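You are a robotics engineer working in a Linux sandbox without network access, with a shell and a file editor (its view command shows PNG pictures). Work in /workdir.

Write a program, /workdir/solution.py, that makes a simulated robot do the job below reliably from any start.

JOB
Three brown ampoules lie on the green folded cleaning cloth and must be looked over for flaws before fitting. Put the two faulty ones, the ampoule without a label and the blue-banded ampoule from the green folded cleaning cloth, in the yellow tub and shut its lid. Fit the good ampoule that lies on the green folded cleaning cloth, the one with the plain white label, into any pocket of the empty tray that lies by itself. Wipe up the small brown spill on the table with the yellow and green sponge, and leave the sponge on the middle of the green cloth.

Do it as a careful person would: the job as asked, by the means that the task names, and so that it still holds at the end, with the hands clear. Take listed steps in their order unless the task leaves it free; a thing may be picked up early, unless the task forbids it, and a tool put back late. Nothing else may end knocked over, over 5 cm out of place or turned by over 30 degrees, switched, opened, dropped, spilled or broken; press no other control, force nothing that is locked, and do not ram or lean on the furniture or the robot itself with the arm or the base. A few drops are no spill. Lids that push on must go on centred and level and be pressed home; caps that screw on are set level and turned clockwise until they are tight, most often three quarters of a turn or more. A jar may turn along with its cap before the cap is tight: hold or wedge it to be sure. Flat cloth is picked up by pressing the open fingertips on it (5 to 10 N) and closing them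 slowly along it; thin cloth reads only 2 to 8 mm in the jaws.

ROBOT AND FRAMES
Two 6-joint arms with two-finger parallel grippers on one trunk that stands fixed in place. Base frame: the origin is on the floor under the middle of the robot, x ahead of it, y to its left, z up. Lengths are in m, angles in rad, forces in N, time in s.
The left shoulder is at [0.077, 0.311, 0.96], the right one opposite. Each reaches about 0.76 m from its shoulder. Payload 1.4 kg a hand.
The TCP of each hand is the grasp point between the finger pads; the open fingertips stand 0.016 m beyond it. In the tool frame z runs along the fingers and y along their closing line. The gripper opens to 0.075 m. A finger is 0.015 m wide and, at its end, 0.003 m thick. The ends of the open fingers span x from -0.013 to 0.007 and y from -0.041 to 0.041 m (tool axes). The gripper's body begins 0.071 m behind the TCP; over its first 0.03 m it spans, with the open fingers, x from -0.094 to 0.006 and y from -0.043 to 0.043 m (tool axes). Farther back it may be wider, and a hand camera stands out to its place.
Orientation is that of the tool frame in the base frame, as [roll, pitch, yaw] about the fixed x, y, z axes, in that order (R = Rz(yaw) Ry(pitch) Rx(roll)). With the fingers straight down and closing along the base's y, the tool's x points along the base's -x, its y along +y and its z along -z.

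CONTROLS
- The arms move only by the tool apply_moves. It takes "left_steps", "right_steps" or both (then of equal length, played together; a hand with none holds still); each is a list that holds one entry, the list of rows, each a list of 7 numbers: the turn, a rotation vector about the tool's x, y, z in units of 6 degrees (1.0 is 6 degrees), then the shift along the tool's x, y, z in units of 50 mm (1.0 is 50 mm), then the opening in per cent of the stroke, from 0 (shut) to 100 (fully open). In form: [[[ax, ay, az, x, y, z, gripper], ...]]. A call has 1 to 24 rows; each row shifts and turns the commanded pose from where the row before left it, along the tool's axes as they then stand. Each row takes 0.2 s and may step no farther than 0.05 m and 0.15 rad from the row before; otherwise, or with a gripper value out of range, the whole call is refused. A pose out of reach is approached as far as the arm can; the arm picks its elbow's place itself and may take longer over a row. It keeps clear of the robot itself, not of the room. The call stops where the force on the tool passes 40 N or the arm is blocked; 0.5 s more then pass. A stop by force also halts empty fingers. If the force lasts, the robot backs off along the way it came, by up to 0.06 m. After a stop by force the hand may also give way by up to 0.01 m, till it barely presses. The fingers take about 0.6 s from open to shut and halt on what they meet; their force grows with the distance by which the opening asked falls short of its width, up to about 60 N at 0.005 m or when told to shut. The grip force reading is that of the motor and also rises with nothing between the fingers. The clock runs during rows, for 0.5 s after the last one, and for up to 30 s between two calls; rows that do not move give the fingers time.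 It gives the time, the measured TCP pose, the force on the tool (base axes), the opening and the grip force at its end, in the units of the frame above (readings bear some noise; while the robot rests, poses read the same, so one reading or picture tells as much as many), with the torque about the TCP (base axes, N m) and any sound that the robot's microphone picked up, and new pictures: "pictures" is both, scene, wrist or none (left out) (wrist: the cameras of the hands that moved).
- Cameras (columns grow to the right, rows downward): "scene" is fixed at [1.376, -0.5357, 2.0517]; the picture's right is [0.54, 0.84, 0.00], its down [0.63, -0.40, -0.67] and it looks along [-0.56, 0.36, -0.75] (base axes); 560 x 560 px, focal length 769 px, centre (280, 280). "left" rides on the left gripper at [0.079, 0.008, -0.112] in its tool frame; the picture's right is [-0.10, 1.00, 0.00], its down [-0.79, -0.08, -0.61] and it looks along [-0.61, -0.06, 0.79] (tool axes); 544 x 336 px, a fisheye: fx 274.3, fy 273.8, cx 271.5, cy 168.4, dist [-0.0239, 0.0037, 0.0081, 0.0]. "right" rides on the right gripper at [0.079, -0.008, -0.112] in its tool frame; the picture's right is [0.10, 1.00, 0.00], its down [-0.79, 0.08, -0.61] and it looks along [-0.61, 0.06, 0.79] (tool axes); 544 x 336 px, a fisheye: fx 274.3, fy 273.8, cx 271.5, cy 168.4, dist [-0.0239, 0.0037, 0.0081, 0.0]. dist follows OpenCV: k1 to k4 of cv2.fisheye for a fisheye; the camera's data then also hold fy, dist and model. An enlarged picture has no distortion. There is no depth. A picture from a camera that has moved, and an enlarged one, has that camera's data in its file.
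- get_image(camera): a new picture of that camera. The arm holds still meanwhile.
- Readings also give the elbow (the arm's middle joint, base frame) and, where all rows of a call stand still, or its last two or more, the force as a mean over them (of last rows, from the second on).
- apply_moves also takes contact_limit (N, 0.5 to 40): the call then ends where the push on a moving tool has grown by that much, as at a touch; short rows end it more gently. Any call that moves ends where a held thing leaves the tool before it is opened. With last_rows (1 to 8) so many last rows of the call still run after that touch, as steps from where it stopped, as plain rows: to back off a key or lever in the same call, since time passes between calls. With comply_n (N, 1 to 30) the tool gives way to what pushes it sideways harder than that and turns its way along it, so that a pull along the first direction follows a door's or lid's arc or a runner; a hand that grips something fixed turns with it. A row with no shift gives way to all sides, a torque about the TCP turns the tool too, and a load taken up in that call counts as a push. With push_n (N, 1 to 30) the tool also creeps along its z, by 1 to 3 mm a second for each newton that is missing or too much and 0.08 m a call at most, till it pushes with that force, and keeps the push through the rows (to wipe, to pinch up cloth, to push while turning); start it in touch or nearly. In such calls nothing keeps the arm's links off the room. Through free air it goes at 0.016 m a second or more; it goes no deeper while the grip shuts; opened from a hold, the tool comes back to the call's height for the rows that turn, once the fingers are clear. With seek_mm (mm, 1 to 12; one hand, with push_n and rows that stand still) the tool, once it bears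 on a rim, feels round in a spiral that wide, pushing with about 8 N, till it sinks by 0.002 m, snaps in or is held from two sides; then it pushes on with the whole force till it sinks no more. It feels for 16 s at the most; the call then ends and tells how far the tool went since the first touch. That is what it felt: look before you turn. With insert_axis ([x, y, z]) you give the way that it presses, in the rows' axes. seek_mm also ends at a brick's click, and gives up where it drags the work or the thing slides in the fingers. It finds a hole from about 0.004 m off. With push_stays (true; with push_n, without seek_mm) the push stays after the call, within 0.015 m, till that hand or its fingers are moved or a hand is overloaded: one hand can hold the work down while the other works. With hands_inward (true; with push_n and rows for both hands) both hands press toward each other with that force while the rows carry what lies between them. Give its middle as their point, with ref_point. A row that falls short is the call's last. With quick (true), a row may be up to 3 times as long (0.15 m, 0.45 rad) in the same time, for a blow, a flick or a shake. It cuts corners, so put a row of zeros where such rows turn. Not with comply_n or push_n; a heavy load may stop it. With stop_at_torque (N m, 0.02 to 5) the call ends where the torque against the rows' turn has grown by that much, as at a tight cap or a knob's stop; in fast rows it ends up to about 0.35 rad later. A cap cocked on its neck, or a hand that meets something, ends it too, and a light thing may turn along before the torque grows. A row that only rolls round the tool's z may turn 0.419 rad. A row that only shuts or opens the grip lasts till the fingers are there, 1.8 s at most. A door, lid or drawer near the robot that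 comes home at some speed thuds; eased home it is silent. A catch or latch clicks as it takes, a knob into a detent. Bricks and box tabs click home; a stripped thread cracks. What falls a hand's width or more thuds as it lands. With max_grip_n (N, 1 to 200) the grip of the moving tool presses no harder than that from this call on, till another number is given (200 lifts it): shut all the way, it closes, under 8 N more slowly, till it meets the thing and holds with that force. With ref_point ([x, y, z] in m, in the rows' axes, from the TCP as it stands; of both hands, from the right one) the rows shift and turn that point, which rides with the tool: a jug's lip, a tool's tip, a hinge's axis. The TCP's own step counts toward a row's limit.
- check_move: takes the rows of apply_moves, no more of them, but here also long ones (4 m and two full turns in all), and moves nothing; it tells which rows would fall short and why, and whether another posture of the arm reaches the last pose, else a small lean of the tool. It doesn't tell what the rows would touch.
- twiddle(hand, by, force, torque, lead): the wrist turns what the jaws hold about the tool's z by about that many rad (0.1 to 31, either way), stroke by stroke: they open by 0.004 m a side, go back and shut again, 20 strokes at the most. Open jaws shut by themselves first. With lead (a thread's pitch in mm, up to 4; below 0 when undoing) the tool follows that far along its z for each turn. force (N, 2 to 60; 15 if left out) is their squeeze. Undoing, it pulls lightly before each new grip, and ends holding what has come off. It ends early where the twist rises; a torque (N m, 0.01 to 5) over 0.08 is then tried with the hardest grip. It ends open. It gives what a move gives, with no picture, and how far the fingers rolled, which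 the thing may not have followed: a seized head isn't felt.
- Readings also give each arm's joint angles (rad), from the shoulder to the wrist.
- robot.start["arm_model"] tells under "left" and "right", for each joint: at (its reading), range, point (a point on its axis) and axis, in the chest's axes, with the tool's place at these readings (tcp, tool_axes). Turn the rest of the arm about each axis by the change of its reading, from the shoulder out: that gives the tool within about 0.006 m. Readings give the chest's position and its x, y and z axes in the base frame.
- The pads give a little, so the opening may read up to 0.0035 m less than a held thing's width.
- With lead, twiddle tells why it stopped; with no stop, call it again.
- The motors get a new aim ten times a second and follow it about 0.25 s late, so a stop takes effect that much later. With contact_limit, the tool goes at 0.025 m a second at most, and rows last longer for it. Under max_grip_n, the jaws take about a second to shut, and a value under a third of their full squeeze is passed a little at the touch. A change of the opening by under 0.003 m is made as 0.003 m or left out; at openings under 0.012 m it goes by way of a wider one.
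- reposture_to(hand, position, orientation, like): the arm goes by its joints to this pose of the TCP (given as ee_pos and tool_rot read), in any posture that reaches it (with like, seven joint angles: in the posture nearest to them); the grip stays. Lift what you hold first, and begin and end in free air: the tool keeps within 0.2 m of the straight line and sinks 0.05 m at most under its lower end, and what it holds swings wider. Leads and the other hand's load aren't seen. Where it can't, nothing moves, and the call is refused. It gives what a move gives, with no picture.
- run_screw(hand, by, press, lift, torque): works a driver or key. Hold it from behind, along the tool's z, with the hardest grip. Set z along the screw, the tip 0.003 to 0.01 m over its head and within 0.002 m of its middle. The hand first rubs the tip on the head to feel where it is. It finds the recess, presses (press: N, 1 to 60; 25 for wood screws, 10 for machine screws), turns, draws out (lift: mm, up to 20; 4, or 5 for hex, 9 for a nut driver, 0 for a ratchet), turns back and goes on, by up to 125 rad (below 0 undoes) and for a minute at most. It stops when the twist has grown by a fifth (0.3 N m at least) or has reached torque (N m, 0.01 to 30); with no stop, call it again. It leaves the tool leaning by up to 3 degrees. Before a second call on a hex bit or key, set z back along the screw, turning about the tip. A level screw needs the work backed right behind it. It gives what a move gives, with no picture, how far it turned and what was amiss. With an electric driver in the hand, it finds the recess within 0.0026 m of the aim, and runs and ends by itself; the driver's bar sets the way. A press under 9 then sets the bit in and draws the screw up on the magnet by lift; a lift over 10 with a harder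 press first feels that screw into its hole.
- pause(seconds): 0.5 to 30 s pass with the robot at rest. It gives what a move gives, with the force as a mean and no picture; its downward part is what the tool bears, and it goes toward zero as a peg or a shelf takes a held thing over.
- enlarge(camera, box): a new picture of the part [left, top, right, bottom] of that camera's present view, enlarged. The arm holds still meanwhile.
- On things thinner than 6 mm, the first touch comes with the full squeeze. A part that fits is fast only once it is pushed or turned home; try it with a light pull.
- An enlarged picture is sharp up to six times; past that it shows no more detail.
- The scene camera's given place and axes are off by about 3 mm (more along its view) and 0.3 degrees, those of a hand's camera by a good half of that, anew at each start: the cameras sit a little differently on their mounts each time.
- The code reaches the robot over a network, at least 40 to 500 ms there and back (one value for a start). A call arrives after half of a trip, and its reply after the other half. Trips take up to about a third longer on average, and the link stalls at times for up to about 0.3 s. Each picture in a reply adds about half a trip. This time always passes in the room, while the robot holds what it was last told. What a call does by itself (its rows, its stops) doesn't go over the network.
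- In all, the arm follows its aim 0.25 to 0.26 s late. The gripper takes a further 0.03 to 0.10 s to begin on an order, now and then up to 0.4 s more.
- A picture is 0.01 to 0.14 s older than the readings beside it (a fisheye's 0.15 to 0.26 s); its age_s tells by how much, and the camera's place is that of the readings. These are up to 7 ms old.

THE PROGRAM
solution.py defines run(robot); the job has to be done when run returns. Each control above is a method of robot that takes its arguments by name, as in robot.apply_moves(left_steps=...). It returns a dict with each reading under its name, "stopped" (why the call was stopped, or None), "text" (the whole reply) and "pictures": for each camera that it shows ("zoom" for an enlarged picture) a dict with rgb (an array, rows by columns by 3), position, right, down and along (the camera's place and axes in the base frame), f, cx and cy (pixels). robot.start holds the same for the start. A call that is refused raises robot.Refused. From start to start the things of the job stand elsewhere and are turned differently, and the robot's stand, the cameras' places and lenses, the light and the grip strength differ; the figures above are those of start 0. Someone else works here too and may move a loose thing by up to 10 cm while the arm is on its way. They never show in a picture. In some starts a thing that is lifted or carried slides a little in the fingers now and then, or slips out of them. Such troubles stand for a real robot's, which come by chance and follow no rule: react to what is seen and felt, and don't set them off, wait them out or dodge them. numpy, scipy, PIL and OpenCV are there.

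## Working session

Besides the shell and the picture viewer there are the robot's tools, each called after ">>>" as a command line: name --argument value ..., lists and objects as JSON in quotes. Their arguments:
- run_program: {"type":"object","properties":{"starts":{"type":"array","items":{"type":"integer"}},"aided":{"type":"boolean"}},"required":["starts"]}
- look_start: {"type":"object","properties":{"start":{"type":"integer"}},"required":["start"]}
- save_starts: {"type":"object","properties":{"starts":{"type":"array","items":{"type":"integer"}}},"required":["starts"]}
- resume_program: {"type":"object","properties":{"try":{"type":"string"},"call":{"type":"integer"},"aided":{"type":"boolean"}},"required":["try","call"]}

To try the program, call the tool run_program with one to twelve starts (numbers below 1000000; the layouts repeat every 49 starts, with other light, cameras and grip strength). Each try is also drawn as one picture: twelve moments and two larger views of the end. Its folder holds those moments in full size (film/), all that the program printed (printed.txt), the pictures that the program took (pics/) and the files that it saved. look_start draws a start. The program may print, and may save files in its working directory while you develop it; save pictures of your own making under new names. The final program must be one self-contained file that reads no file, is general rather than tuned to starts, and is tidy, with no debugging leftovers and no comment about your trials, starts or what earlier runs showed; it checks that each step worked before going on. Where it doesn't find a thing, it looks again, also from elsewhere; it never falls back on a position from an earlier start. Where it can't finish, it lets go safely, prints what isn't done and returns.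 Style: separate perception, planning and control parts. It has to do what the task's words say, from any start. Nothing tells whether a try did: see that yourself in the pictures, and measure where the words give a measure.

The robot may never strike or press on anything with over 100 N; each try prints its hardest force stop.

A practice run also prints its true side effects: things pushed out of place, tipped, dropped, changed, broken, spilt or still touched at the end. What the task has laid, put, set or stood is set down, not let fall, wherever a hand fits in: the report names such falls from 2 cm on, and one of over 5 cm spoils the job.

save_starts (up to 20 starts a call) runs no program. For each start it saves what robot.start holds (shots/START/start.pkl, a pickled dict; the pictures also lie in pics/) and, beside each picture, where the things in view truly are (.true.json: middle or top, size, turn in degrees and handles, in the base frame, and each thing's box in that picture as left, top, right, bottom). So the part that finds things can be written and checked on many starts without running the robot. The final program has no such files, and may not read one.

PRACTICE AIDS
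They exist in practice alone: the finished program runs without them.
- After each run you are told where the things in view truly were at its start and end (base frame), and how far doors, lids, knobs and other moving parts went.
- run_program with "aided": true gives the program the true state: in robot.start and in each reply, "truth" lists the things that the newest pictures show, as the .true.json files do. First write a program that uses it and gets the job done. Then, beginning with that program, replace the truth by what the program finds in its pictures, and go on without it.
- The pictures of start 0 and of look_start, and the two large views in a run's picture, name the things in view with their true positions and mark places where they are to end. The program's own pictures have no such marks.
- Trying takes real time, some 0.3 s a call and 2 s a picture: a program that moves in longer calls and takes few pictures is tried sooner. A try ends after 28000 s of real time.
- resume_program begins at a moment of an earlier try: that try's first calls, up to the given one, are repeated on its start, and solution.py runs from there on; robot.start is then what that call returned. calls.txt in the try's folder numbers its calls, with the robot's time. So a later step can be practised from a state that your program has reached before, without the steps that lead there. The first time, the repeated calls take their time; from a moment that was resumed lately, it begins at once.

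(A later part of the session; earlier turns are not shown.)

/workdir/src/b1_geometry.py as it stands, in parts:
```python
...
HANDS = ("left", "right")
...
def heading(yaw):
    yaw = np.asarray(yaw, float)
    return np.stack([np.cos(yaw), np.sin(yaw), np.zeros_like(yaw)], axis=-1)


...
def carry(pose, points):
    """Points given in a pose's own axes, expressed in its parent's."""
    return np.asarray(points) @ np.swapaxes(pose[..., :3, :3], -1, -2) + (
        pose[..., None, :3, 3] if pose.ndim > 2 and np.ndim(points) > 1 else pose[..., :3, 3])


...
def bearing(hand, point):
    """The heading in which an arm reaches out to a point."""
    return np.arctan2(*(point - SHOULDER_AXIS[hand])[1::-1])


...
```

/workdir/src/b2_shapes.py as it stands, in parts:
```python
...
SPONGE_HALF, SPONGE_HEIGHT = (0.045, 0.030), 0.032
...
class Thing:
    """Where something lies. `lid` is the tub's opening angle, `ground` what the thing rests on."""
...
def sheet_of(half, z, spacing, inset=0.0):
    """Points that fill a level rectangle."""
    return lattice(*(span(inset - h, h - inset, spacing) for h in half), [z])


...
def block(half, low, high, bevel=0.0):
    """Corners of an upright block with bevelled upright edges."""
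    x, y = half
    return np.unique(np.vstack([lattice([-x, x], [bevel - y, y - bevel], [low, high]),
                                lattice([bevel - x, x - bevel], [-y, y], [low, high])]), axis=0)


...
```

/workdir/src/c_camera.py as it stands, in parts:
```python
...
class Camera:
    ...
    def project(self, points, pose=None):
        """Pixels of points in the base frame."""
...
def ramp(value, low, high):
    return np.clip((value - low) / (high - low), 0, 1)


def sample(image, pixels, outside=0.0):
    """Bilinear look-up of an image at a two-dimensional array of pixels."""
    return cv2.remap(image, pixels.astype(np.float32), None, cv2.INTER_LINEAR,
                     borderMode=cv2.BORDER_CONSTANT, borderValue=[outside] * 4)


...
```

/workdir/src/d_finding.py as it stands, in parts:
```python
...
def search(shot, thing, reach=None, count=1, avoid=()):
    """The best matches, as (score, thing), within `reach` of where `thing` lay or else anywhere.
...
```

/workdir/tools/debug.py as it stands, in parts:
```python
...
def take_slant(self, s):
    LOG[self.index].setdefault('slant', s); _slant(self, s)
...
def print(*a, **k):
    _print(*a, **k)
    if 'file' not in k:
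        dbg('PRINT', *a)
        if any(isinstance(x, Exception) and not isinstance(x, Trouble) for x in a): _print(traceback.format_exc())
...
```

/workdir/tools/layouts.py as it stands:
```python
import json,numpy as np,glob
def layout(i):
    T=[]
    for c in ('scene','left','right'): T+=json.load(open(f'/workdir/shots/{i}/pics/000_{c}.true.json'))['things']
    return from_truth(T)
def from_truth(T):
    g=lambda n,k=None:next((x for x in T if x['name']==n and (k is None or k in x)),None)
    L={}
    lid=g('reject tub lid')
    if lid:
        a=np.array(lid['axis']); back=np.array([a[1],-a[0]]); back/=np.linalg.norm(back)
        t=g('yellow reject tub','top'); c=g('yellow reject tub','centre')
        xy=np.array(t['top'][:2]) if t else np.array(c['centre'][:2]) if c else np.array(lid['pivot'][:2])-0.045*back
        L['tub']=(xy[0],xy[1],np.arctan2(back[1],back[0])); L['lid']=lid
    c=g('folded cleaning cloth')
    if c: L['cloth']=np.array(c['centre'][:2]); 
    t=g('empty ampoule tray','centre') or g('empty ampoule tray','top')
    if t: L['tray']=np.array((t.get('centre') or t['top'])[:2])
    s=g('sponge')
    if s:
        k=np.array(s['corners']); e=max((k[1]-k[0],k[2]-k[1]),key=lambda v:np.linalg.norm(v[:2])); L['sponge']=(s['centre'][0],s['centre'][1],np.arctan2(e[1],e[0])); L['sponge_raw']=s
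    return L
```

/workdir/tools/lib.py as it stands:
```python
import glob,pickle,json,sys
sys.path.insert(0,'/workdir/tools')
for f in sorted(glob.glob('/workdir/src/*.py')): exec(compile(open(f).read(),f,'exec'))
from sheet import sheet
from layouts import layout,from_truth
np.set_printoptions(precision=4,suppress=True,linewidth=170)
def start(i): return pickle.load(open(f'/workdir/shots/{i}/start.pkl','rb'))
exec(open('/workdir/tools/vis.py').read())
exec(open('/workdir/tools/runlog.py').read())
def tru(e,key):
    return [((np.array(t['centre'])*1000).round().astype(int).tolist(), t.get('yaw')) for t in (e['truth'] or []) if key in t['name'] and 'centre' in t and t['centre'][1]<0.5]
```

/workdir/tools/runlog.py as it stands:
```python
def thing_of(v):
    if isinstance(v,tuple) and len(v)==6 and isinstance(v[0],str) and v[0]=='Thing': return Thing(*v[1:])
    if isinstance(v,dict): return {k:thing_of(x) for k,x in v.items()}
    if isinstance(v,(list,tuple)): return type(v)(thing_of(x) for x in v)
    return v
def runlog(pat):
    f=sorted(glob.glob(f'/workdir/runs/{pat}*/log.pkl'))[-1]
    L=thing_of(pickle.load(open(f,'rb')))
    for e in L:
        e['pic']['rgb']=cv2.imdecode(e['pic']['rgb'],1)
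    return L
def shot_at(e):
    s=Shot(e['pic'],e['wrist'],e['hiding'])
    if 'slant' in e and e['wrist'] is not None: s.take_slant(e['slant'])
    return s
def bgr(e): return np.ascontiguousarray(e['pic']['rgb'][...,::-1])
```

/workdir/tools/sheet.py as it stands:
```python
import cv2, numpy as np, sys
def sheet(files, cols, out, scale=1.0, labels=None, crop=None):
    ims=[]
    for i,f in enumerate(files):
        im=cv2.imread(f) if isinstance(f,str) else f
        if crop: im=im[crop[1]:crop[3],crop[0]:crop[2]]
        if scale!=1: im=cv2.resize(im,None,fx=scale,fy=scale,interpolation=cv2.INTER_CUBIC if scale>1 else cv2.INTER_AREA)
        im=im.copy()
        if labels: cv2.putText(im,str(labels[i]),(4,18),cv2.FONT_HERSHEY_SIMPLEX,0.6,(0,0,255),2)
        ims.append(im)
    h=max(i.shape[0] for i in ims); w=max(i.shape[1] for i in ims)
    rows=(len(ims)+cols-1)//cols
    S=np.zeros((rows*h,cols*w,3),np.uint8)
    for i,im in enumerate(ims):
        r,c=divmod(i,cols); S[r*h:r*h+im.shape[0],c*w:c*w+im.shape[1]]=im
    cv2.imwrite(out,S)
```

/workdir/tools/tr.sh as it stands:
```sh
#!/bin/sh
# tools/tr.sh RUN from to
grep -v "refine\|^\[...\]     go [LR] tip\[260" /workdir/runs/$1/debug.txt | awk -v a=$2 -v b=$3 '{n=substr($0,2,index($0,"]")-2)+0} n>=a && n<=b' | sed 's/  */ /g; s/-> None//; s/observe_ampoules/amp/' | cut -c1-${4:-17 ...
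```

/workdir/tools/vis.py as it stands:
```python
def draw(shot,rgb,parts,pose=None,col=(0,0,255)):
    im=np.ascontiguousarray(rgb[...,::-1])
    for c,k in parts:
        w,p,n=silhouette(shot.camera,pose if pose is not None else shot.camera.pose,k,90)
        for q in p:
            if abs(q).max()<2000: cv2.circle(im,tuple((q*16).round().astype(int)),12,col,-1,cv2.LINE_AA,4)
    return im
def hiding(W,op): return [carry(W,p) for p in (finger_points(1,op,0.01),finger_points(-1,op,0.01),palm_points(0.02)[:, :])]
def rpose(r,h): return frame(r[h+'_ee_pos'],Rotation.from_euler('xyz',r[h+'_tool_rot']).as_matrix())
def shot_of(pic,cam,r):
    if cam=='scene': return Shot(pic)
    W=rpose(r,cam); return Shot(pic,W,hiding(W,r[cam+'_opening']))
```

>>> run_program --starts '[111,55,98]' --aided true

```text
start 111: the program ran to its end; ended at 281 s after 170 calls; force stops 0; side effects: sponge is still touched; sponge was laid on the spill, not wiped over it; picture: runs/021_start111/film.png
truly, at the start (base frame, m): unlabelled ampoule middle [0.396, 0.22, 0.745], turned -90.0 degrees; blue-banded ampoule middle [0.396, 0.17, 0.745], turned -90.0 degrees; reject tub lid middle [0.655, -0.032, 0.856], turned to 120.2 degrees (shut 0.0, open 125.0); ampoule middle [0.396, 0.115, 0.745], turned -90.0 degrees; empty ampoule tray top [0.34, -0.03, 0.721], turned -90.0 degrees; sponge middle [0.548, -0.211, 0.736]; folded cleaning cloth middle [0.39, 0.17, 0.73], turned -90.0 degrees; empty ampoule tray middle [0.34, -0.03, 0.723], turned -90.0 degrees; long carton flap middle [0.546, 0.628, 0.874], turned to 128.0 degrees (shut 0.0, open 170.0); yellow reject tub middle [0.584, -0.04, 0.767], turned -84.0 degrees; short carton flap middle [0.414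, 0.791, 0.824], turned to 3.9 degrees (shut 0.0, open 170.0); ampoule middle [0.508, 0.715, 0.782], turned -106.0 degrees
truly, at the end (base frame, m): unlabelled ampoule middle [0.396, 0.22, 0.745], turned -90.0 degrees; yellow reject tub top [0.585, -0.04, 0.723], turned -84.0 degrees; blue-banded ampoule middle [0.396, 0.17, 0.745], turned -90.0 degrees; reject tub lid middle [0.655, -0.032, 0.856], turned to 120.2 degrees (shut 0.0, open 125.0); ampoule middle [0.396, 0.115, 0.745], turned -90.0 degrees; empty ampoule tray top [0.34, -0.03, 0.721], turned -90.0 degrees; sponge middle [0.614, 0.317, 0.799]; folded cleaning cloth middle [0.39, 0.17, 0.73], turned -90.0 degrees; ampoule middle [0.636, 0.287, 0.73], turned -86.0 degrees; ampoule middle [0.659, 0.316, 0.73], turned -84.0 degrees; ampoule middle [0.617, 0.366, 0.73], turned 4.0 degrees; shallow ampoule box middle [0.675, 0.35, 0.742], turned -90.0 degrees; ampoule middle [0.69, 0.277, 0.73], turned 86.0 degrees; ampoule middle [0.688, 0.382, 0.73], turned -5.0 degrees; ampoule middle [0.716, 0.334, 0.73], turned 164.0 degrees; unlabelled ampoule middle [0.729, 0.293, 0.73], turned -177.0 degrees
truly, parts that move: reject tub lid turns from 0 (shut) to 125 (open) degrees: 120.2 at the start, 120.2 to 120.2 on the way, 120.2 at the end; long carton flap turns from 0 (shut) to 170 (open) degrees: 128 at the start, 128 to 128 on the way, 128 at the end; short carton flap turns from 0 (shut) to 170 (open) degrees: 3.9 at the start, 3.9 to 3.9 on the way, 3.9 at the end; carton side panel turns from 86 (shut) to 0 (open) degrees: 1.2 at the start, 1.2 to 86 on the way, 1.2 at the end; carton end flap turns from 0 (shut) to 92 (open) degrees: 90 at the start, 90 to 90 on the way, 90 at the end; carton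 front panel turns from 86 (shut) to 0 (open) degrees: 1.2 at the start, 1.2 to 86 on the way, 86 at the end; carton side panel turns from 86 (shut) to 0 (open) degrees: 1.2 at the start, 1.2 to 1.2 on the way, 1.2 at the end; carton end flap turns from 0 (shut) to 92 (open) degrees: 0 at the start, 0 to 0 on the way, 0 at the end

start 55: the program crashed; ended at 144 s after 90 calls; force stops 0; side effects: sponge was laid on the spill, not wiped over it; picture: runs/021_start55/film.png
truly, at the start (base frame, m): unlabelled ampoule middle [0.446, 0.22, 0.745], turned -90.0 degrees; yellow reject tub top [0.61, -0.072, 0.723], turned 37.0 degrees; blue-banded ampoule middle [0.446, 0.17, 0.745], turned -90.0 degrees; reject tub lid middle [0.568, -0.016, 0.856], turned to 120.2 degrees (shut 0.0, open 125.0); ampoule middle [0.446, 0.115, 0.745], turned -90.0 degrees; empty ampoule tray top [0.39, -0.03, 0.721], turned -90.0 degrees; sponge middle [0.512, -0.287, 0.736]; folded cleaning cloth middle [0.44, 0.17, 0.73], turned -90.0 degrees; empty ampoule tray middle [0.39, -0.03, 0.723], turned -90.0 degrees; long carton flap middle [0.596, 0.628, 0.874], turned to 128.0 degrees (shut 0.0, open 170.0); yellow reject tub middle [0.61, -0.073, 0.767], turned 37.0 degrees; short carton flap middle [0.464, 0.791, 0.824], turned to 3.9 degrees (shut 0.0, open 170.0)
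truly, at the end (base frame, m): unlabelled ampoule middle [0.446, 0.22, 0.745], turned -90.0 degrees; yellow reject tub top [0.61, -0.072, 0.723], turned 37.0 degrees; blue-banded ampoule middle [0.446, 0.17, 0.745], turned -90.0 degrees; reject tub lid middle [0.568, -0.016, 0.856], turned to 120.2 degrees (shut 0.0, open 125.0); ampoule middle [0.446, 0.115, 0.745], turned -90.0 degrees; empty ampoule tray top [0.39, -0.03, 0.721], turned -90.0 degrees; sponge middle [0.473, -0.271, 0.736]; folded cleaning cloth middle [0.44, 0.17, 0.73], turned -90.0 degrees; empty ampoule tray middle [0.39, -0.03, 0.723], turned -90.0 degrees; yellow reject tub middle [0.61, -0.073, 0.767], turned 37.0 degrees; carton end flap middle [0.655, -0.368, 0.729], turned to 0.0 degrees (shut 0.0, open 92.0); carton side panel middle [0.605, -0.432, 0.73], turned to 1.2 degrees (shut 86.0, open 0.0); carton side panel middle [0.707, -0.285, 0.73], turned to 1.2 degrees (shut 86.0, open 0.0); carton side panel middle [0.703, -0.073, 0.721], turned to 86.0 degrees (shut 86.0, open 0.0); carton front panel middle [0.637, -0.44, 0.738], turned to 1.2 degrees (shut 86.0, open 0.0); carton end flap middle [0.74, -0.211, 0.729], turned to 0.0 degrees (shut 0.0, open 92.0)
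truly, parts that move: reject tub lid turns from 0 (shut) to 125 (open) degrees: 120.2 at the start, 120.2 to 120.2 on the way, 120.2 at the end; long carton flap turns from 0 (shut) to 170 (open) degrees: 128 at the start, 128 to 128 on the way, 128 at the end; short carton flap turns from 0 (shut) to 170 (open) degrees: 3.9 at the start, 3.9 to 3.9 on the way, 3.9 at the end; carton side panel turns from 86 (shut) to 0 (open) degrees: 1.2 at the start, 1.2 to 86 on the way, 1.2 at the end; carton side panel turns from 86 (shut) to 0 (open) degrees: 1.2 at the start, 1.2 to 1.2 on the way, 1.2 at the end; carton end flap turns from 0 (shut) to 92 (open) degrees: 0 at the start, 0 to 0 on the way, 0 at the end; carton front panel turns from 86 (shut) to 0 (open) degrees: 1.2 at the start, 1.2 to 1.2 on the way, 1.2 at the end; carton side panel turns from 86 (shut) to 0 (open) degrees: 1.2 at the start, 1.2 to 1.2 on the way, 1.2 at the end
Traceback (most recent call last):
  File "solution.py", line 1824, in run
    try: MAIN(Job(robot))
         ~~~~^^^^^^^^^^^^
  File "solution.py", line 1838, in MAIN
    job.pick(arm,'sponge',lambda *_:0.0)
    ~~~~~~~~^^^^^^^^^^^^^^^^^^^^^^^^^^^^
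  File "solution.py", line 1791, in g
    r = f(*a, **k)
  File "solution.py", line 1389, in pick
    raise Trouble(f"no grasp on the {kind} is within reach")
<run_path>.Trouble: no grasp on the sponge is within reach

start 98: the program crashed; ended at 173 s after 115 calls; force stops 0; side effects: sponge was laid on the spill, not wiped over it; picture: runs/021_start98/film.png
truly, at the start (base frame, m): unlabelled ampoule middle [0.496, 0.22, 0.745], turned -90.0 degrees; yellow reject tub top [0.569, -0.073, 0.723], turned -173.0 degrees; blue-banded ampoule middle [0.496, 0.17, 0.745], turned -90.0 degrees; reject tub lid middle [0.578, -0.143, 0.856], turned to 120.2 degrees (shut 0.0, open 125.0); ampoule middle [0.496, 0.115, 0.745], turned -90.0 degrees; empty ampoule tray top [0.44, -0.03, 0.721], turned -90.0 degrees; sponge middle [0.578, -0.192, 0.736]; folded cleaning cloth middle [0.49, 0.17, 0.73], turned -90.0 degrees; empty ampoule tray middle [0.44, -0.03, 0.723], turned -90.0 degrees; yellow reject tub middle [0.569, -0.072, 0.767], turned -173.0 degrees; long carton flap middle [0.646, 0.628, 0.874], turned to 128.0 degrees (shut 0.0, open 170.0)
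truly, at the end (base frame, m): unlabelled ampoule middle [0.496, 0.22, 0.745], turned -90.0 degrees; yellow reject tub top [0.585, -0.031, 0.723], turned -146.0 degrees; blue-banded ampoule middle [0.496, 0.17, 0.745], turned -90.0 degrees; reject tub lid middle [0.626, -0.092, 0.853], turned to 125.0 degrees (shut 0.0, open 125.0); ampoule middle [0.496, 0.115, 0.745], turned -90.0 degrees; empty ampoule tray top [0.44, -0.03, 0.721], turned -90.0 degrees; sponge middle [0.548, -0.198, 0.736]; folded cleaning cloth middle [0.49, 0.17, 0.73], turned -90.0 degrees; empty ampoule tray middle [0.44, -0.03, 0.723], turned -90.0 degrees; yellow reject tub middle [0.585, -0.03, 0.767], turned -146.0 degrees; carton side panel middle [0.753, -0.073, 0.721], turned to 86.0 degrees (shut 86.0, open 0.0); carton side panel middle [0.757, -0.285, 0.73], turned to 1.2 degrees (shut 86.0, open 0.0); carton end flap middle [0.705, -0.368, 0.729], turned to 0.0 degrees (shut 0.0, open 92.0); carton front panel middle [0.778, -0.071, 0.722], turned to 86.0 degrees (shut 86.0, open 0.0); carton end flap middle [0.79, -0.211, 0.729], turned to 0.0 degrees (shut 0.0, open 92.0); carton end flap middle [0.801, -0.153, 0.721], turned to 90.0 degrees (shut 0.0, open 92.0)
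truly, parts that move: reject tub lid turns from 0 (shut) to 125 (open) degrees: 120.2 at the start, 116 to 125 on the way, 125 at the end; long carton flap turns from 0 (shut) to 170 (open) degrees: 128 at the start, 128 to 128 on the way, 128 at the end; carton side panel turns from 86 (shut) to 0 (open) degrees: 1.2 at the start, 1.2 to 86 on the way, 86 at the end; carton front panel turns from 86 (shut) to 0 (open) degrees: 1.2 at the start, 1.2 to 86 on the way, 86 at the end; carton side panel turns from 86 (shut) to 0 (open) degrees: 1.2 at the start, 1.2 to 1.2 on the way, 1.2 at the end; carton side panel turns from 86 (shut) to 0 (open) degrees: 1.2 at the start, 1.2 to 1.2 on the way, 1.2 at the end; carton front panel turns from 86 (shut) to 0 (open) degrees: 1.2 at the start, 1.2 to 1.2 on the way, 1.2 at the end; carton end flap turns from 0 (shut) to 92 (open) degrees: 0 at the start, 0 to 90 on the way, 90 at the end
Traceback (most recent call last):
  File "solution.py", line 1824, in run
    try: MAIN(Job(robot))
         ~~~~^^^^^^^^^^^^
  File "solution.py", line 1838, in MAIN
    job.pick(arm,'sponge',lambda *_:0.0)
    ~~~~~~~~^^^^^^^^^^^^^^^^^^^^^^^^^^^^
  File "solution.py", line 1791, in g
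    r = f(*a, **k)
  File "solution.py", line 1412, in pick
    raise Trouble(f"the grip missed the {kind}")
<run_path>.Trouble: the grip missed the sponge
```

```bash
cd /workdir && cat > /tmp/k.py <<'E'
exec(open('/workdir/tools/lib.py').read())
for r in ('111','55','98'):
    out=pickle.load(open(f'/workdir/runs/021_start{r}/cal.pkl','rb'))
    for hand in HANDS:
        rows=[o for o in out if o[0]==hand]
        if not rows: continue
        C=np.array([o[3]['centre'] for o in rows]); P=np.array([o[1] for o in rows])
        loc=np.array([carry(np.linalg.inv(p),c) for p,c in zip(P,C)])
        h=np.median(loc,axis=0); print(r,hand,'held',(h*1000).round())
        for o,c,p in zip(rows,C,P):
            e=(c-carry(p,h))*1000; b=bearing(hand,p[:3,3])
            print('  ',(p[:3,3]*1000).round().astype(int),'t%2d'%np.degrees(np.arccos(-p[2,2])),'err',e.round().astype(int),'rad %d tan %d'%(e@heading(b),e@heading(b+np.pi/2)),'o%d'%(o[4]*1000))
E
python3 /tmp/k.py; tools/tr.sh 021_start98 95 120 | grep -v "sight\|> " | head -20
```

```text
111 left held [-15.   0.  26.]
   [ 458 -191  770] t40 err [-7 -4 -2] rad -1 tan -7 o39
   [405 301 814] t 3 err [-1  1 -1] rad 0 tan 0 o39
   [507 300 817] t 3 err [-1  0 -2] rad -1 tan 0 o39
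   [502 301 815] t23 err [-2  1  3] rad -1 tan 0 o39
   [496 300 812] t42 err [-3  2  7] rad -3 tan 2 o39
   [603 301 816] t23 err [-2  1  3] rad -2 tan 1 o39
   [646 299 808] t42 err [-3  2  5] rad -3 tan 2 o39
   [588  -6 964] t43 err [-4 -2  3] rad -2 tan -3 o39
   [287 -22 816] t 2 err [-3 -5 -5] rad 2 tan -5 o39
   [331 -90 816] t13 err [-3 -4 -4] rad 2 tan -4 o39
   [ 374 -146  818] t29 err [-5 -6 -2] rad 2 tan -7 o39
   [ 410 -200  814] t43 err [-4 -5  0] rad 1 tan -6 o39
   [ 394 -189  812] t43 err [-5 -4 -3] rad 0 tan -6 o39
   [ 340 -106  812] t22 err [-7 -7 -4] rad 1 tan -9 o39
   [478 143 815] t19 err [-4 -5 -2] rad -1 tan -5 o39
   [481 153 814] t19 err [ 2 -3 -1] rad 2 tan -2 o39
   [605 310 814] t38 err [0 1 2] rad 0 tan 1 o39
   [604 291 810] t39 err [-4  1 -1] rad -3 tan 0 o39
111 right held [-8. -1. 12.]
   [ 540 -212  773] t17 err [ 0 -1  1] rad 0 tan 0 o49
   [ 407 -300  825] t 5 err [1 1 2] rad 1 tan 1 o49
   [ 507 -300  825] t 5 err [2 3 2] rad 2 tan 2 o49
   [ 501 -300  821] t24 err [0 3 1] rad 0 tan 2 o49
   [ 496 -300  818] t44 err [-1  1 -1] rad 0 tan 0 o49
   [ 604 -300  824] t25 err [0 4 0] rad 0 tan 3 o49
   [ 646 -299  815] t44 err [-1  2 -2] rad 0 tan 1 o49
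   [ 360 -127  826] t 4 err [ 3 -4  1] rad 0 tan -4 o49
   [447 -78 974] t 9 err [ 2 -1  0] rad 1 tan -2 o49
   [585   3 963] t44 err [ 0 -1 -3] rad 0 tan -1 o49
   [284  24 823] t 4 err [ 6 -4  0] rad 0 tan -6 o49
   [334  89 825] t14 err [ 3 -4 -2] rad -1 tan -4 o49
   [372 146 826] t30 err [ 3 -5 -4] rad -1 tan -5 o49
   [408 197 817] t44 err [ 1 -4 -6] rad -2 tan -2 o49
   [392 190 819] t44 err [ 4 -5 -3] rad -2 tan -6 o49
   [339 106 821] t24 err [ 4 -3 -1] rad 0 tan -5 o49
   [ 479 -142  974] t20 err [ 3 -1  2] rad 2 tan -2 o49
   [ 483 -151  977] t19 err [-3 -1  1] rad -3 tan 0 o49
   [ 602 -310  818] t39 err [-2  3 -1] rad -2 tan 3 o49
   [ 606 -290  819] t40 err [ 1 -2  4] rad 1 tan -1 o49
55 right held [-3. -0. 11.]
   [ 511 -294  768] t15 err [-1  0  1] rad 0 tan 0 o47
   [ 405 -300  819] t 3 err [ 0 -1  0] rad 0 tan 0 o47
   [ 509 -299  818] t 3 err [1 1 0] rad 0 tan 1 o47
   [ 502 -299  816] t23 err [0 0 1] rad 0 tan 0 o47
   [ 497 -300  813] t43 err [-1  1  2] rad -1 tan 1 o47
   [ 603 -300  816] t23 err [0 1 1] rad 0 tan 0 o47
   [ 646 -300  809] t42 err [-1  1  1] rad -1 tan 0 o47
   [ 359 -128  818] t 2 err [2 0 0] rad 1 tan -1 o47
   [585   5 962] t42 err [-1  1  0] rad 0 tan 1 o47
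   [289  25 816] t 2 err [ 1  0 -3] rad 0 tan -1 o47
   [333  90 816] t12 err [ 0  0 -2] rad 0 tan 0 o47
   [373 145 816] t27 err [-1  0 -2] rad 0 tan 1 o47
   [409 200 814] t42 err [ 0 -2 -2] rad -1 tan -1 o47
   [393 189 814] t42 err [ 1 -1 -3] rad 0 tan -1 o47
   [337 104 812] t22 err [-2  1 -3] rad 0 tan 1 o47
   [ 603 -310  813] t37 err [-1 -1  1] rad 0 tan -1 o47
   [ 604 -290  814] t40 err [ 0 -1  1] rad 0 tan -1 o47
98 right held [-1. -1. 16.]
   [ 574 -188  770] t 8 err [ 0 -1  0] rad 0 tan -1 o45
   [ 407 -299  813] t 5 err [1 1 2] rad 1 tan 1 o45
   [ 509 -301  816] t 6 err [1 2 3] rad 1 tan 2 o45
   [ 501 -299  812] t25 err [0 1 0] rad 0 tan 1 o45
   [ 497 -300  810] t46 err [-1  2 -1] rad 0 tan 2 o45
   [ 603 -299  814] t26 err [0 1 0] rad 0 tan 1 o45
   [ 646 -300  804] t45 err [-2  2 -2] rad -1 tan 2 o45
   [ 359 -126  813] t 5 err [ 3 -2  1] rad 1 tan -2 o45
   [448 -75 964] t10 err [0 0 1] rad 0 tan 0 o45
   [588   3 960] t45 err [-2  0 -3] rad -1 tan 0 o45
   [286  25 814] t 5 err [ 5 -4  0] rad 0 tan -6 o45
   [332  91 816] t15 err [ 3 -4 -2] rad -1 tan -4 o45
   [373 145 814] t30 err [ 1 -5 -3] rad -3 tan -3 o45
   [410 203 814] t46 err [ 2 -5 -6] rad -2 tan -4 o45
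   [391 188 809] t45 err [ 4 -5 -4] rad -2 tan -6 o45
   [338 106 811] t25 err [ 3 -4 -3] rad -1 tan -4 o45
   [ 478 -144  812] t21 err [ 2 -3  2] rad 0 tan -3 o45
   [ 606 -310  812] t40 err [-2  4  0] rad -2 tan 3 o45
   [ 604 -290  809] t41 err [ 1 -1  2] rad 0 tan 0 o45
[ 95] grip R 0.075  0.0745
[ 99] go L tip[439, -118, 827] t31  [-1.5, 0.5, -1.1]
[102] grip L 0.075  0.075
[103] go L tip[515, -167, 787] t44  [-0.2, 3.8, -5.1]
[113] grip L 0 9  0.0115
[114] grip L 0.075  0.075
[115] cpu 7.6555927 wall 562.2039878368378
```

```bash
cd /workdir && for r in 111 55 98; do grep -A6 "> lay [LR]" runs/021_start$r/debug.txt | grep "lower\|go " | sed 's/  */ /g' | cut -c1-130; done; python3 - <<'E'
exec(open('tools/lib.py').read())
for r in ('111','55','98'):
    L=runlog('021_start'+r); print(r,[(e['call'],tru(e,'sponge')[0][0]) for e in L if tru(e,'sponge')][-4:]); 
print([(e['call'],tru(e,'reject tub')[:1]) for e in L if tru(e,'reject tub')])
E
grep -n "go R" runs/021_start98/debug.txt | sed 's/  */ /g' | cut -c1-70 | tail -8
```

```text
[ 82] go R tip[470, -195, 761] t18 -> None [-2.7, -0.8, -1.2]
[ 93] lower R tip[470, -195, 736] t18 0.033 -> True tip[471, -195, 715] t18 F[-5.0, -0.5, 9.2]
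[ 96] go R tip[260, -470, 990] t0 -> None [-0.0, 0.0, 2.4]
[ 98] go L tip[429, -145, 799] t25 -> None [-1.6, -3.6, 2.2]
[ 73] go R tip[470, -270, 761] t18 -> None [-1.0, -1.9, -3.1]
[ 82] lower R tip[470, -270, 736] t18 0.033 -> True tip[472, -271, 720] t18 F[-1.2, 0.3, 8.3]
[ 85] go R tip[260, -470, 990] t0 -> None [0.9, 1.0, 0.6]
[ 87] go L tip[425, -206, 784] t37 -> None [-2.5, -1.7, 1.4]
[ 86] go R tip[545, -180, 764] t6 -> None [-1.7, 0.7, -1.5]
[ 94] lower R tip[545, -180, 739] t6 0.033 -> True tip[548, -179, 729] t6 F[9.8, 1.7, 5.1]
[ 97] go R tip[260, -470, 990] t0 -> None [-1.3, 2.5, 0.5]
[ 99] go L tip[439, -118, 827] t31 -> None [-1.5, 0.5, -1.1]
111 [(9, [548, -211, 736]), (81, [613, -303, 819]), (100, [479, -203, 736]), (104, [479, -203, 736])]
55 [(5, [512, -287, 736]), (9, [512, -287, 736]), (72, [609, -300, 809]), (89, [473, -271, 736])]
98 [(17, [578, -192, 736]), (85, [610, -300, 800]), (101, [549, -182, 736]), (105, [549, -182, 736])]
[(1, [([578, -143, 856], None)]), (3, [([578, -143, 856], None)]), (6, [([578, -143, 856], None)]), (9, [([578, -143, 856], None)]), (13, [([578, -143, 856], None)]), (17, [([592, -129, 857], None)]), (85, [([589, -85, 853], None)]), (101, [([589, -85, 853], None)]), (105, [([596, -86, 853], None)])]
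43:[ 66] go R tip[416, 208, 800] t45 -> None [-0.3, 4.1, 3.2]
44:[ 69] go R tip[404, 191, 800] t45 -> None [-2.3, -0.5, -1.8]
45:[ 72] go R tip[347, 110, 800] t25 -> None [-2.4, -2.2, -3.0]
46:[ 76] go R tip[483, -146, 800] t20 -> None [-0.9, -2.5, -2.2]
47:[ 79] go R tip[610, -300, 800] t40 -> None [1.2, -0.4, 0.7]
48:[ 82] go R tip[610, -300, 800] t40 -> None [-0.5, 1.5, -2.4]
51:[ 86] go R tip[545, -180, 764] t6 -> None [-1.7, 0.7, -1.5]
55:[ 97] go R tip[260, -470, 990] t0 -> None [-1.3, 2.5, 0.5]
```

View /workdir/runs/021_start98/film.png

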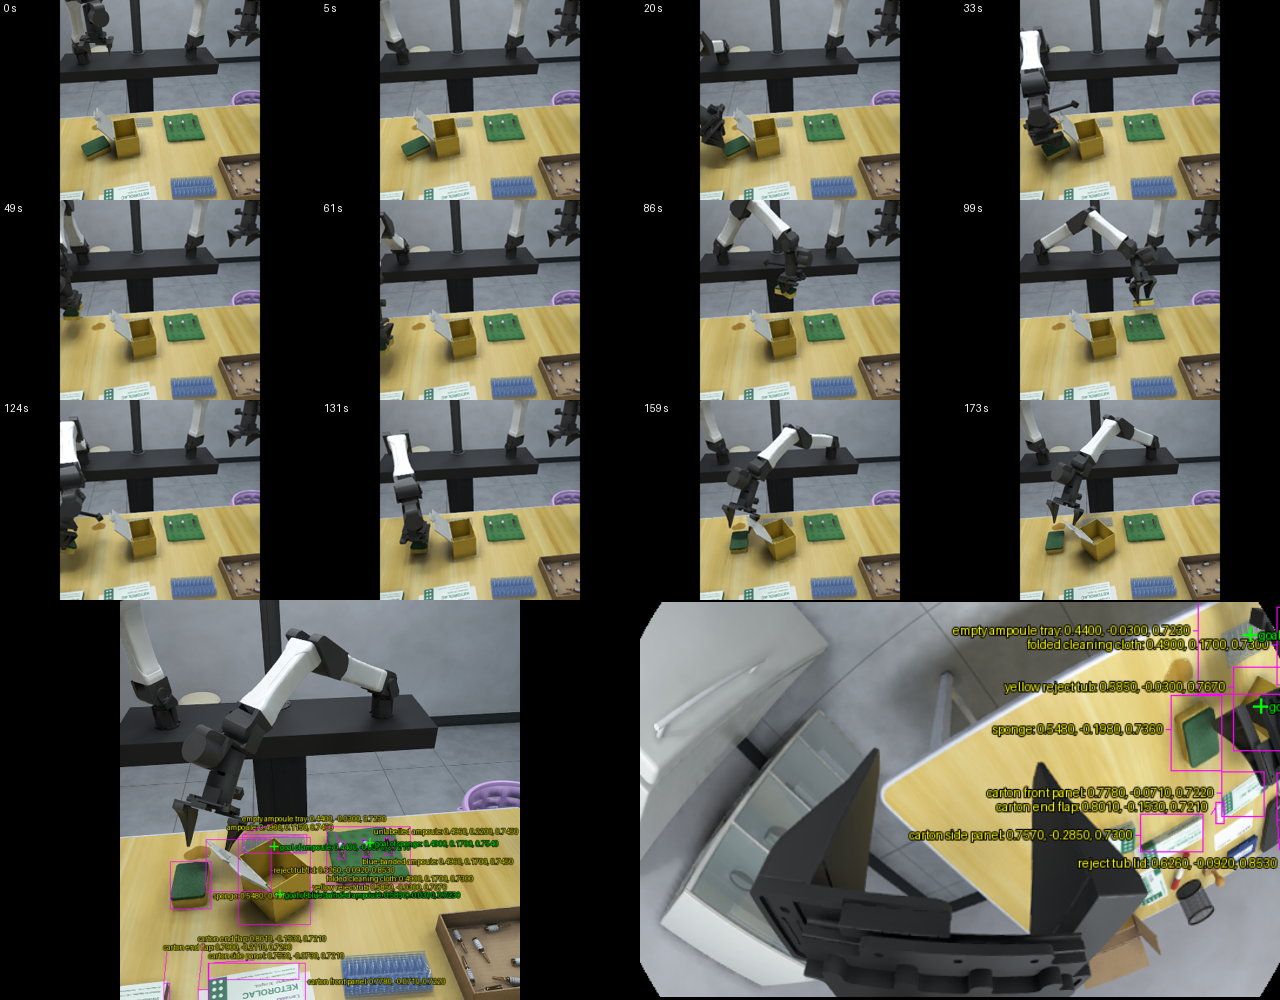

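```bash
cd /workdir && cat > /tmp/l.py <<'E'
exec(open('/workdir/tools/lib.py').read())
import re
for r in sys.argv[1:]:
    L=runlog(r); txt=open(glob.glob(f'/workdir/runs/{r}*/debug.txt')[0]).read().split('\n'); on=False; print(r)
    for l in txt:
        if '> rest_sponge' in l: on=True
        if not on: continue
        m=re.search(r'sight #(\d+)',l)
        l=re.sub(' +',' ',l)
        if m and ('sponge[' in l or 'cloth[' in l):
            e=L[int(m.group(1))]; print(l[:6],'#'+m.group(1),re.findall(r'(?:cloth|sponge)\[.*?\] y-?\d+',l),'TRUE',[t[0][:2] for t in tru(e,'cloth')],[t[0] for t in tru(e,'sponge')])
        elif 'lower' in l or 'grip' in l and ' 0 9' in l or 'PRINT' in l: print(l[:95])
E
python3 /tmp/l.py 020_start91 020_start58 020_start55; python3 /tmp/l.py 020_start166 | head -14
```

```text
020_start91
[220]  #39 ['cloth[508, 122, 720] y0'] TRUE [[491, 121]] [[336, 168, 840]]
[232] lower R tip[508, 121, 763] t40 0.033 -> True tip[510, 123, 743] t41 F[-3.4, -4.1, 3.9]
[239]  #40 ['cloth[492, 120, 720] y0', 'sponge[512, 125, 740] y37'] TRUE [[491, 121]] [[509, 133, 756]]
[239] PRINT trouble: the sponge lies off the middle of the cloth
[243]  #41 ['cloth[497, 118, 720] y-7', 'sponge[515, 128, 740] y45'] TRUE [[491, 121]] [[509, 133, 756]]
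[247]  #42 ['cloth[494, 121, 720] y-7', 'sponge[508, 132, 740] y45'] TRUE [[491, 121]] [[509, 133, 756]]
[253] lower L tip[508, 132, 750] t18 0.03 -> True tip[509, 129, 746] t18 F[5.7, -3.0, 6.1]
[255] grip L 0 9 -> None 0.0502
[259]  #43 ['cloth[500, 103, 720] y-7'] TRUE [[489, 122]] [[412, -4, 843]]
[266] lower L tip[500, 103, 756] t18 0.033 -> True tip[501, 102, 748] t18 F[-1.0, 0.1, 6.1]
[271]  #44 ['cloth[498, 115, 720] y-7', 'sponge[521, 90, 740] y-30'] TRUE [[490, 123]] [[515, 97, 756]]
[271] PRINT trouble: the sponge lies off the middle of the cloth
[275]  #45 ['cloth[507, 116, 720] y-7', 'sponge[518, 91, 740] y-38'] TRUE [[490, 123]] [[515, 97, 756]]
[279]  #46 ['cloth[502, 116, 720] y-7', 'sponge[522, 91, 740] y-38'] TRUE [[490, 123]] [[515, 97, 756]]
[284] lower L tip[522, 91, 750] t18 0.03 -> True tip[522, 90, 748] t19 F[-6.9, 3.1, 4.4]
[286] grip L 0 9 -> None 0.0502
[290]  #47 ['cloth[487, 137, 720] y0'] TRUE [[490, 123]] [[541, 267, 842]]
[296] lower L tip[487, 137, 756] t18 0.033 -> True tip[489, 136, 751] t19 F[-2.3, 0.5, 3.4]
[301]  #48 ['cloth[495, 121, 720] y0', 'sponge[515, 132, 740] y-15'] TRUE [[491, 122]] [[507, 138, 756]]
[301] PRINT trouble: the sponge lies off the middle of the cloth
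[305]  #49 ['cloth[496, 121, 720] y0', 'sponge[513, 135, 740] y-15'] TRUE [[491, 122]] [[507, 138, 756]]
[309]  #50 ['cloth[509, 121, 720] y-7', 'sponge[514, 135, 740] y-15'] TRUE [[491, 122]] [[507, 138, 756]]
[314] lower L tip[514, 135, 750] t18 0.03 -> True tip[513, 137, 749] t18 F[0.9, -1.5, 5.1]
[316] grip L 0 9 -> None 0.0502
[320]  #51 ['cloth[500, 109, 720] y-7'] TRUE [[491, 123]] [[415, 2, 842]]
[326] lower L tip[500, 109, 756] t18 0.033 -> True tip[501, 107, 752] t18 F[-5.8, 3.1, 5.3]
[331]  #52 ['cloth[504, 119, 720] y0', 'sponge[506, 106, 740] y-30'] TRUE [[493, 123]] [[501, 112, 756]]
[331] PRINT done: leave the sponge on the middle of the cloth
[332] PRINT done: clear the hands
020_start58
[281]  #76 ['cloth[400, 137, 720] y0'] TRUE [[390, 168]] [[417, 17, 842]]
[292] lower R tip[400, 137, 756] t30 0.033 -> True tip[401, 138, 739] t30 F[-1.8, -3.1, 6.5]
[299]  #77 ['cloth[396, 175, 720] y0', 'sponge[401, 165, 740] y60'] TRUE [[393, 168]] [[398, 161, 756]]
[299] PRINT done: leave the sponge on the middle of the cloth
[300] PRINT done: clear the hands
020_start55
[220]  #49 ['cloth[437, 168, 720] y0'] TRUE [[442, 171]] [[265, 140, 835]]
[227] lower R tip[437, 168, 756] t36 0.033 -> True tip[440, 171, 748] t37 F[3.7, 5.8, 2.7]
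[234]  #50 ['cloth[440, 171, 720] y0', 'sponge[448, 172, 740] y15'] TRUE [[443, 171]] [[448, 171, 756]]
[234] PRINT done: leave the sponge on the middle of the cloth
[235] PRINT done: clear the hands
020_start166
[838]  #141 ['cloth[505, 225, 720] y0'] TRUE [[490, 220]] [[308, 212, 824]]
[838] PRINT trouble: the cloth is out of reach
[851] lower R tip[440, -120, 736] t36 0.033 -> True tip[444, -119, 719] t37 F[-4.5, -1.1, 8.5]
[856]  #143 ['sponge[447, -108, 720] y0'] TRUE [[490, 220]] [[444, -107, 736]]
[862]  #144 ['sponge[440, -109, 720] y-5'] TRUE [[490, 220]] [[444, -107, 736]]
[871] lower L tip[440, -109, 730] t24 0.03 -> True tip[441, -109, 720] t24 F[4.3, -6.1, 4.0]
[873] grip L 0 9 -> None 0.0469
[878]  #145 ['cloth[490, 246, 720] y0'] TRUE [[490, 220]] [[487, 383, 855]]
[888] lower L tip[490, 246, 756] t24 0.033 -> True tip[488, 246, 740] t24 F[-4.5, 1.3, 7.5]
[893]  #146 ['cloth[495, 216, 720] y0', 'sponge[497, 246, 740] y-0'] TRUE [[492, 220]] [[488, 251, 756]]
[893] PRINT trouble: the sponge lies off the middle of the cloth
[897]  #147 ['cloth[497, 215, 720] y-7', 'sponge[493, 244, 740] y-8'] TRUE [[492, 220]] [[488, 251, 756]]
[901]  #148 ['cloth[504, 218, 720] y-7'] TRUE [[492, 220]] [[488, 251, 756]]
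```

```bash
cd /workdir && cat >> tools/lib.py <<'E'
def true_sponge(e):
    t=[t for t in (e['truth'] or []) if t['name']=='sponge' and 'corners' in t]
    if not t: return None
    t=t[0]; c=np.array(t['corners'])[:,:2]; a,b=c[1]-c[0],c[2]-c[1]
    d=a if np.linalg.norm(a)>np.linalg.norm(b) else b
    z=t['centre'][2]-0.016
    return Thing('sponge',np.array([*t['centre'][:2],z]),np.arctan2(d[1],d[0]),ground='cloth' if z>0.735 else 'table')
def cloth_cases():
    out=[]
    for r in ['018_start62','018_start72','018_start88','019_start111','019_start117','020_start91','020_start58','020_start55','020_start98','020_start166']:
        for i,e in enumerate(runlog(r)):
            t=true_sponge(e)
            if e['wrist'] is not None and t and abs(t.position[2]-0.74)<0.002 and any(u[0]=='sight' and 'sponge' in u[1][1] for u in e.get('uses',[])): out.append((r,i,e,t))
    return out
E
python3 - <<'E'
exec(open('tools/lib.py').read())
C=cloth_cases(); print(len(C)); pickle.dump([(r,i,{k:v for k,v in e.items() if k not in('fits',)},t) for r,i,e,t in C],open('/tmp/cc.pkl','wb'))
seen=set(); ims=[]
for r,i,e,t in C:
    s=shot_at(e)
    if e.get('fits'): s.take_slant(e['fits'][-1][1][2])
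    top=s.camera.project(carry(t.pose,sheet_of(SPONGE_HALF,0.032,0.004,0.012)))
    ct=np.array(tru(e,'cloth')[0][0])/1000
    pts=ct*[1,1,0]+sheet_of((0.06,0.06),0.74,0.004); px=s.camera.project(pts)
    hull=cv2.convexHull(s.camera.project(carry(t.pose,block((0.055,0.04),0,0.034))).astype(np.float32))
    px=px[[cv2.pointPolygonTest(hull,tuple(map(float,p)),False)<0 for p in px]]
    def st(p):
        v=sample(s.tones,p[None])[0][sample(s.clear,p[None])[0]>0.9]; return (np.median(v,0).round(2),np.std(v,0).round(2)) if len(v) else None
    if r not in seen or i%5==0:
        a,b=st(top),st(px); print(r[4:],i,'top',a[0],a[1],'cloth',*(b or [])); 
        if r not in seen:
            ims.append(bgr(e)[0:230,130:420]); f=cv2.GaussianBlur(s.tones,(0,0),1.2)
            ims.append(cv2.cvtColor((255*ramp(f[...,1]+0.0*f[...,0],-0.3,0.3)).astype(np.uint8),cv2.COLOR_GRAY2BGR)[0:230,130:420])
    seen.add(r)
sheet(ims,6,'/tmp/v.png',0.8)
E
```

```text
30
start111 37 top [-0.47 -0.36 -0.86] [0.04 0.02 0.16] cloth [-0.57 -0.51 -0.71] [0.04 0.03 0.15]
start117 62 top [-0.49 -0.37 -1.03] [0.03 0.02 0.13] cloth [-0.55 -0.52 -0.46] [0.04 0.03 0.18]
start91 40 top [-0.49 -0.37 -0.8 ] [0.03 0.02 0.16] cloth [-0.57 -0.5  -0.45] [0.05 0.03 0.15]
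start91 45 top [-0.5  -0.38 -1.01] [0.04 0.03 0.07] cloth [-0.58 -0.52 -0.57] [0.04 0.03 0.19]
start91 50 top [-0.43 -0.32 -0.98] [0.04 0.03 0.12] cloth [-0.53 -0.47 -0.41] [0.04 0.03 0.16]
start58 77 top [-0.49 -0.38 -0.97] [0.03 0.02 0.12] cloth [-0.57 -0.54 -0.69] [0.04 0.03 0.17]
start55 50 top [-0.49 -0.36 -0.83] [0.04 0.03 0.12] cloth [-0.55 -0.51 -0.79] [0.19 0.08 0.25]
start98 35 top [-0.5  -0.37 -0.66] [0.04 0.02 0.11] cloth [-0.53 -0.48 -0.54] [0.03 0.03 0.21]
start98 40 top [-0.46 -0.33 -0.77] [0.04 0.02 0.12] cloth [-0.54 -0.46 -0.71] [0.05 0.04 0.2 ]
start166 146 top [-0.52 -0.38 -0.99] [0.04 0.02 0.06] cloth [-0.55 -0.51 -0.39] [0.03 0.03 0.09]
start166 150 top [-0.42 -0.3  -1.08] [0.03 0.03 0.06] cloth [-0.52 -0.47 -0.42] [0.04 0.03 0.15]
```

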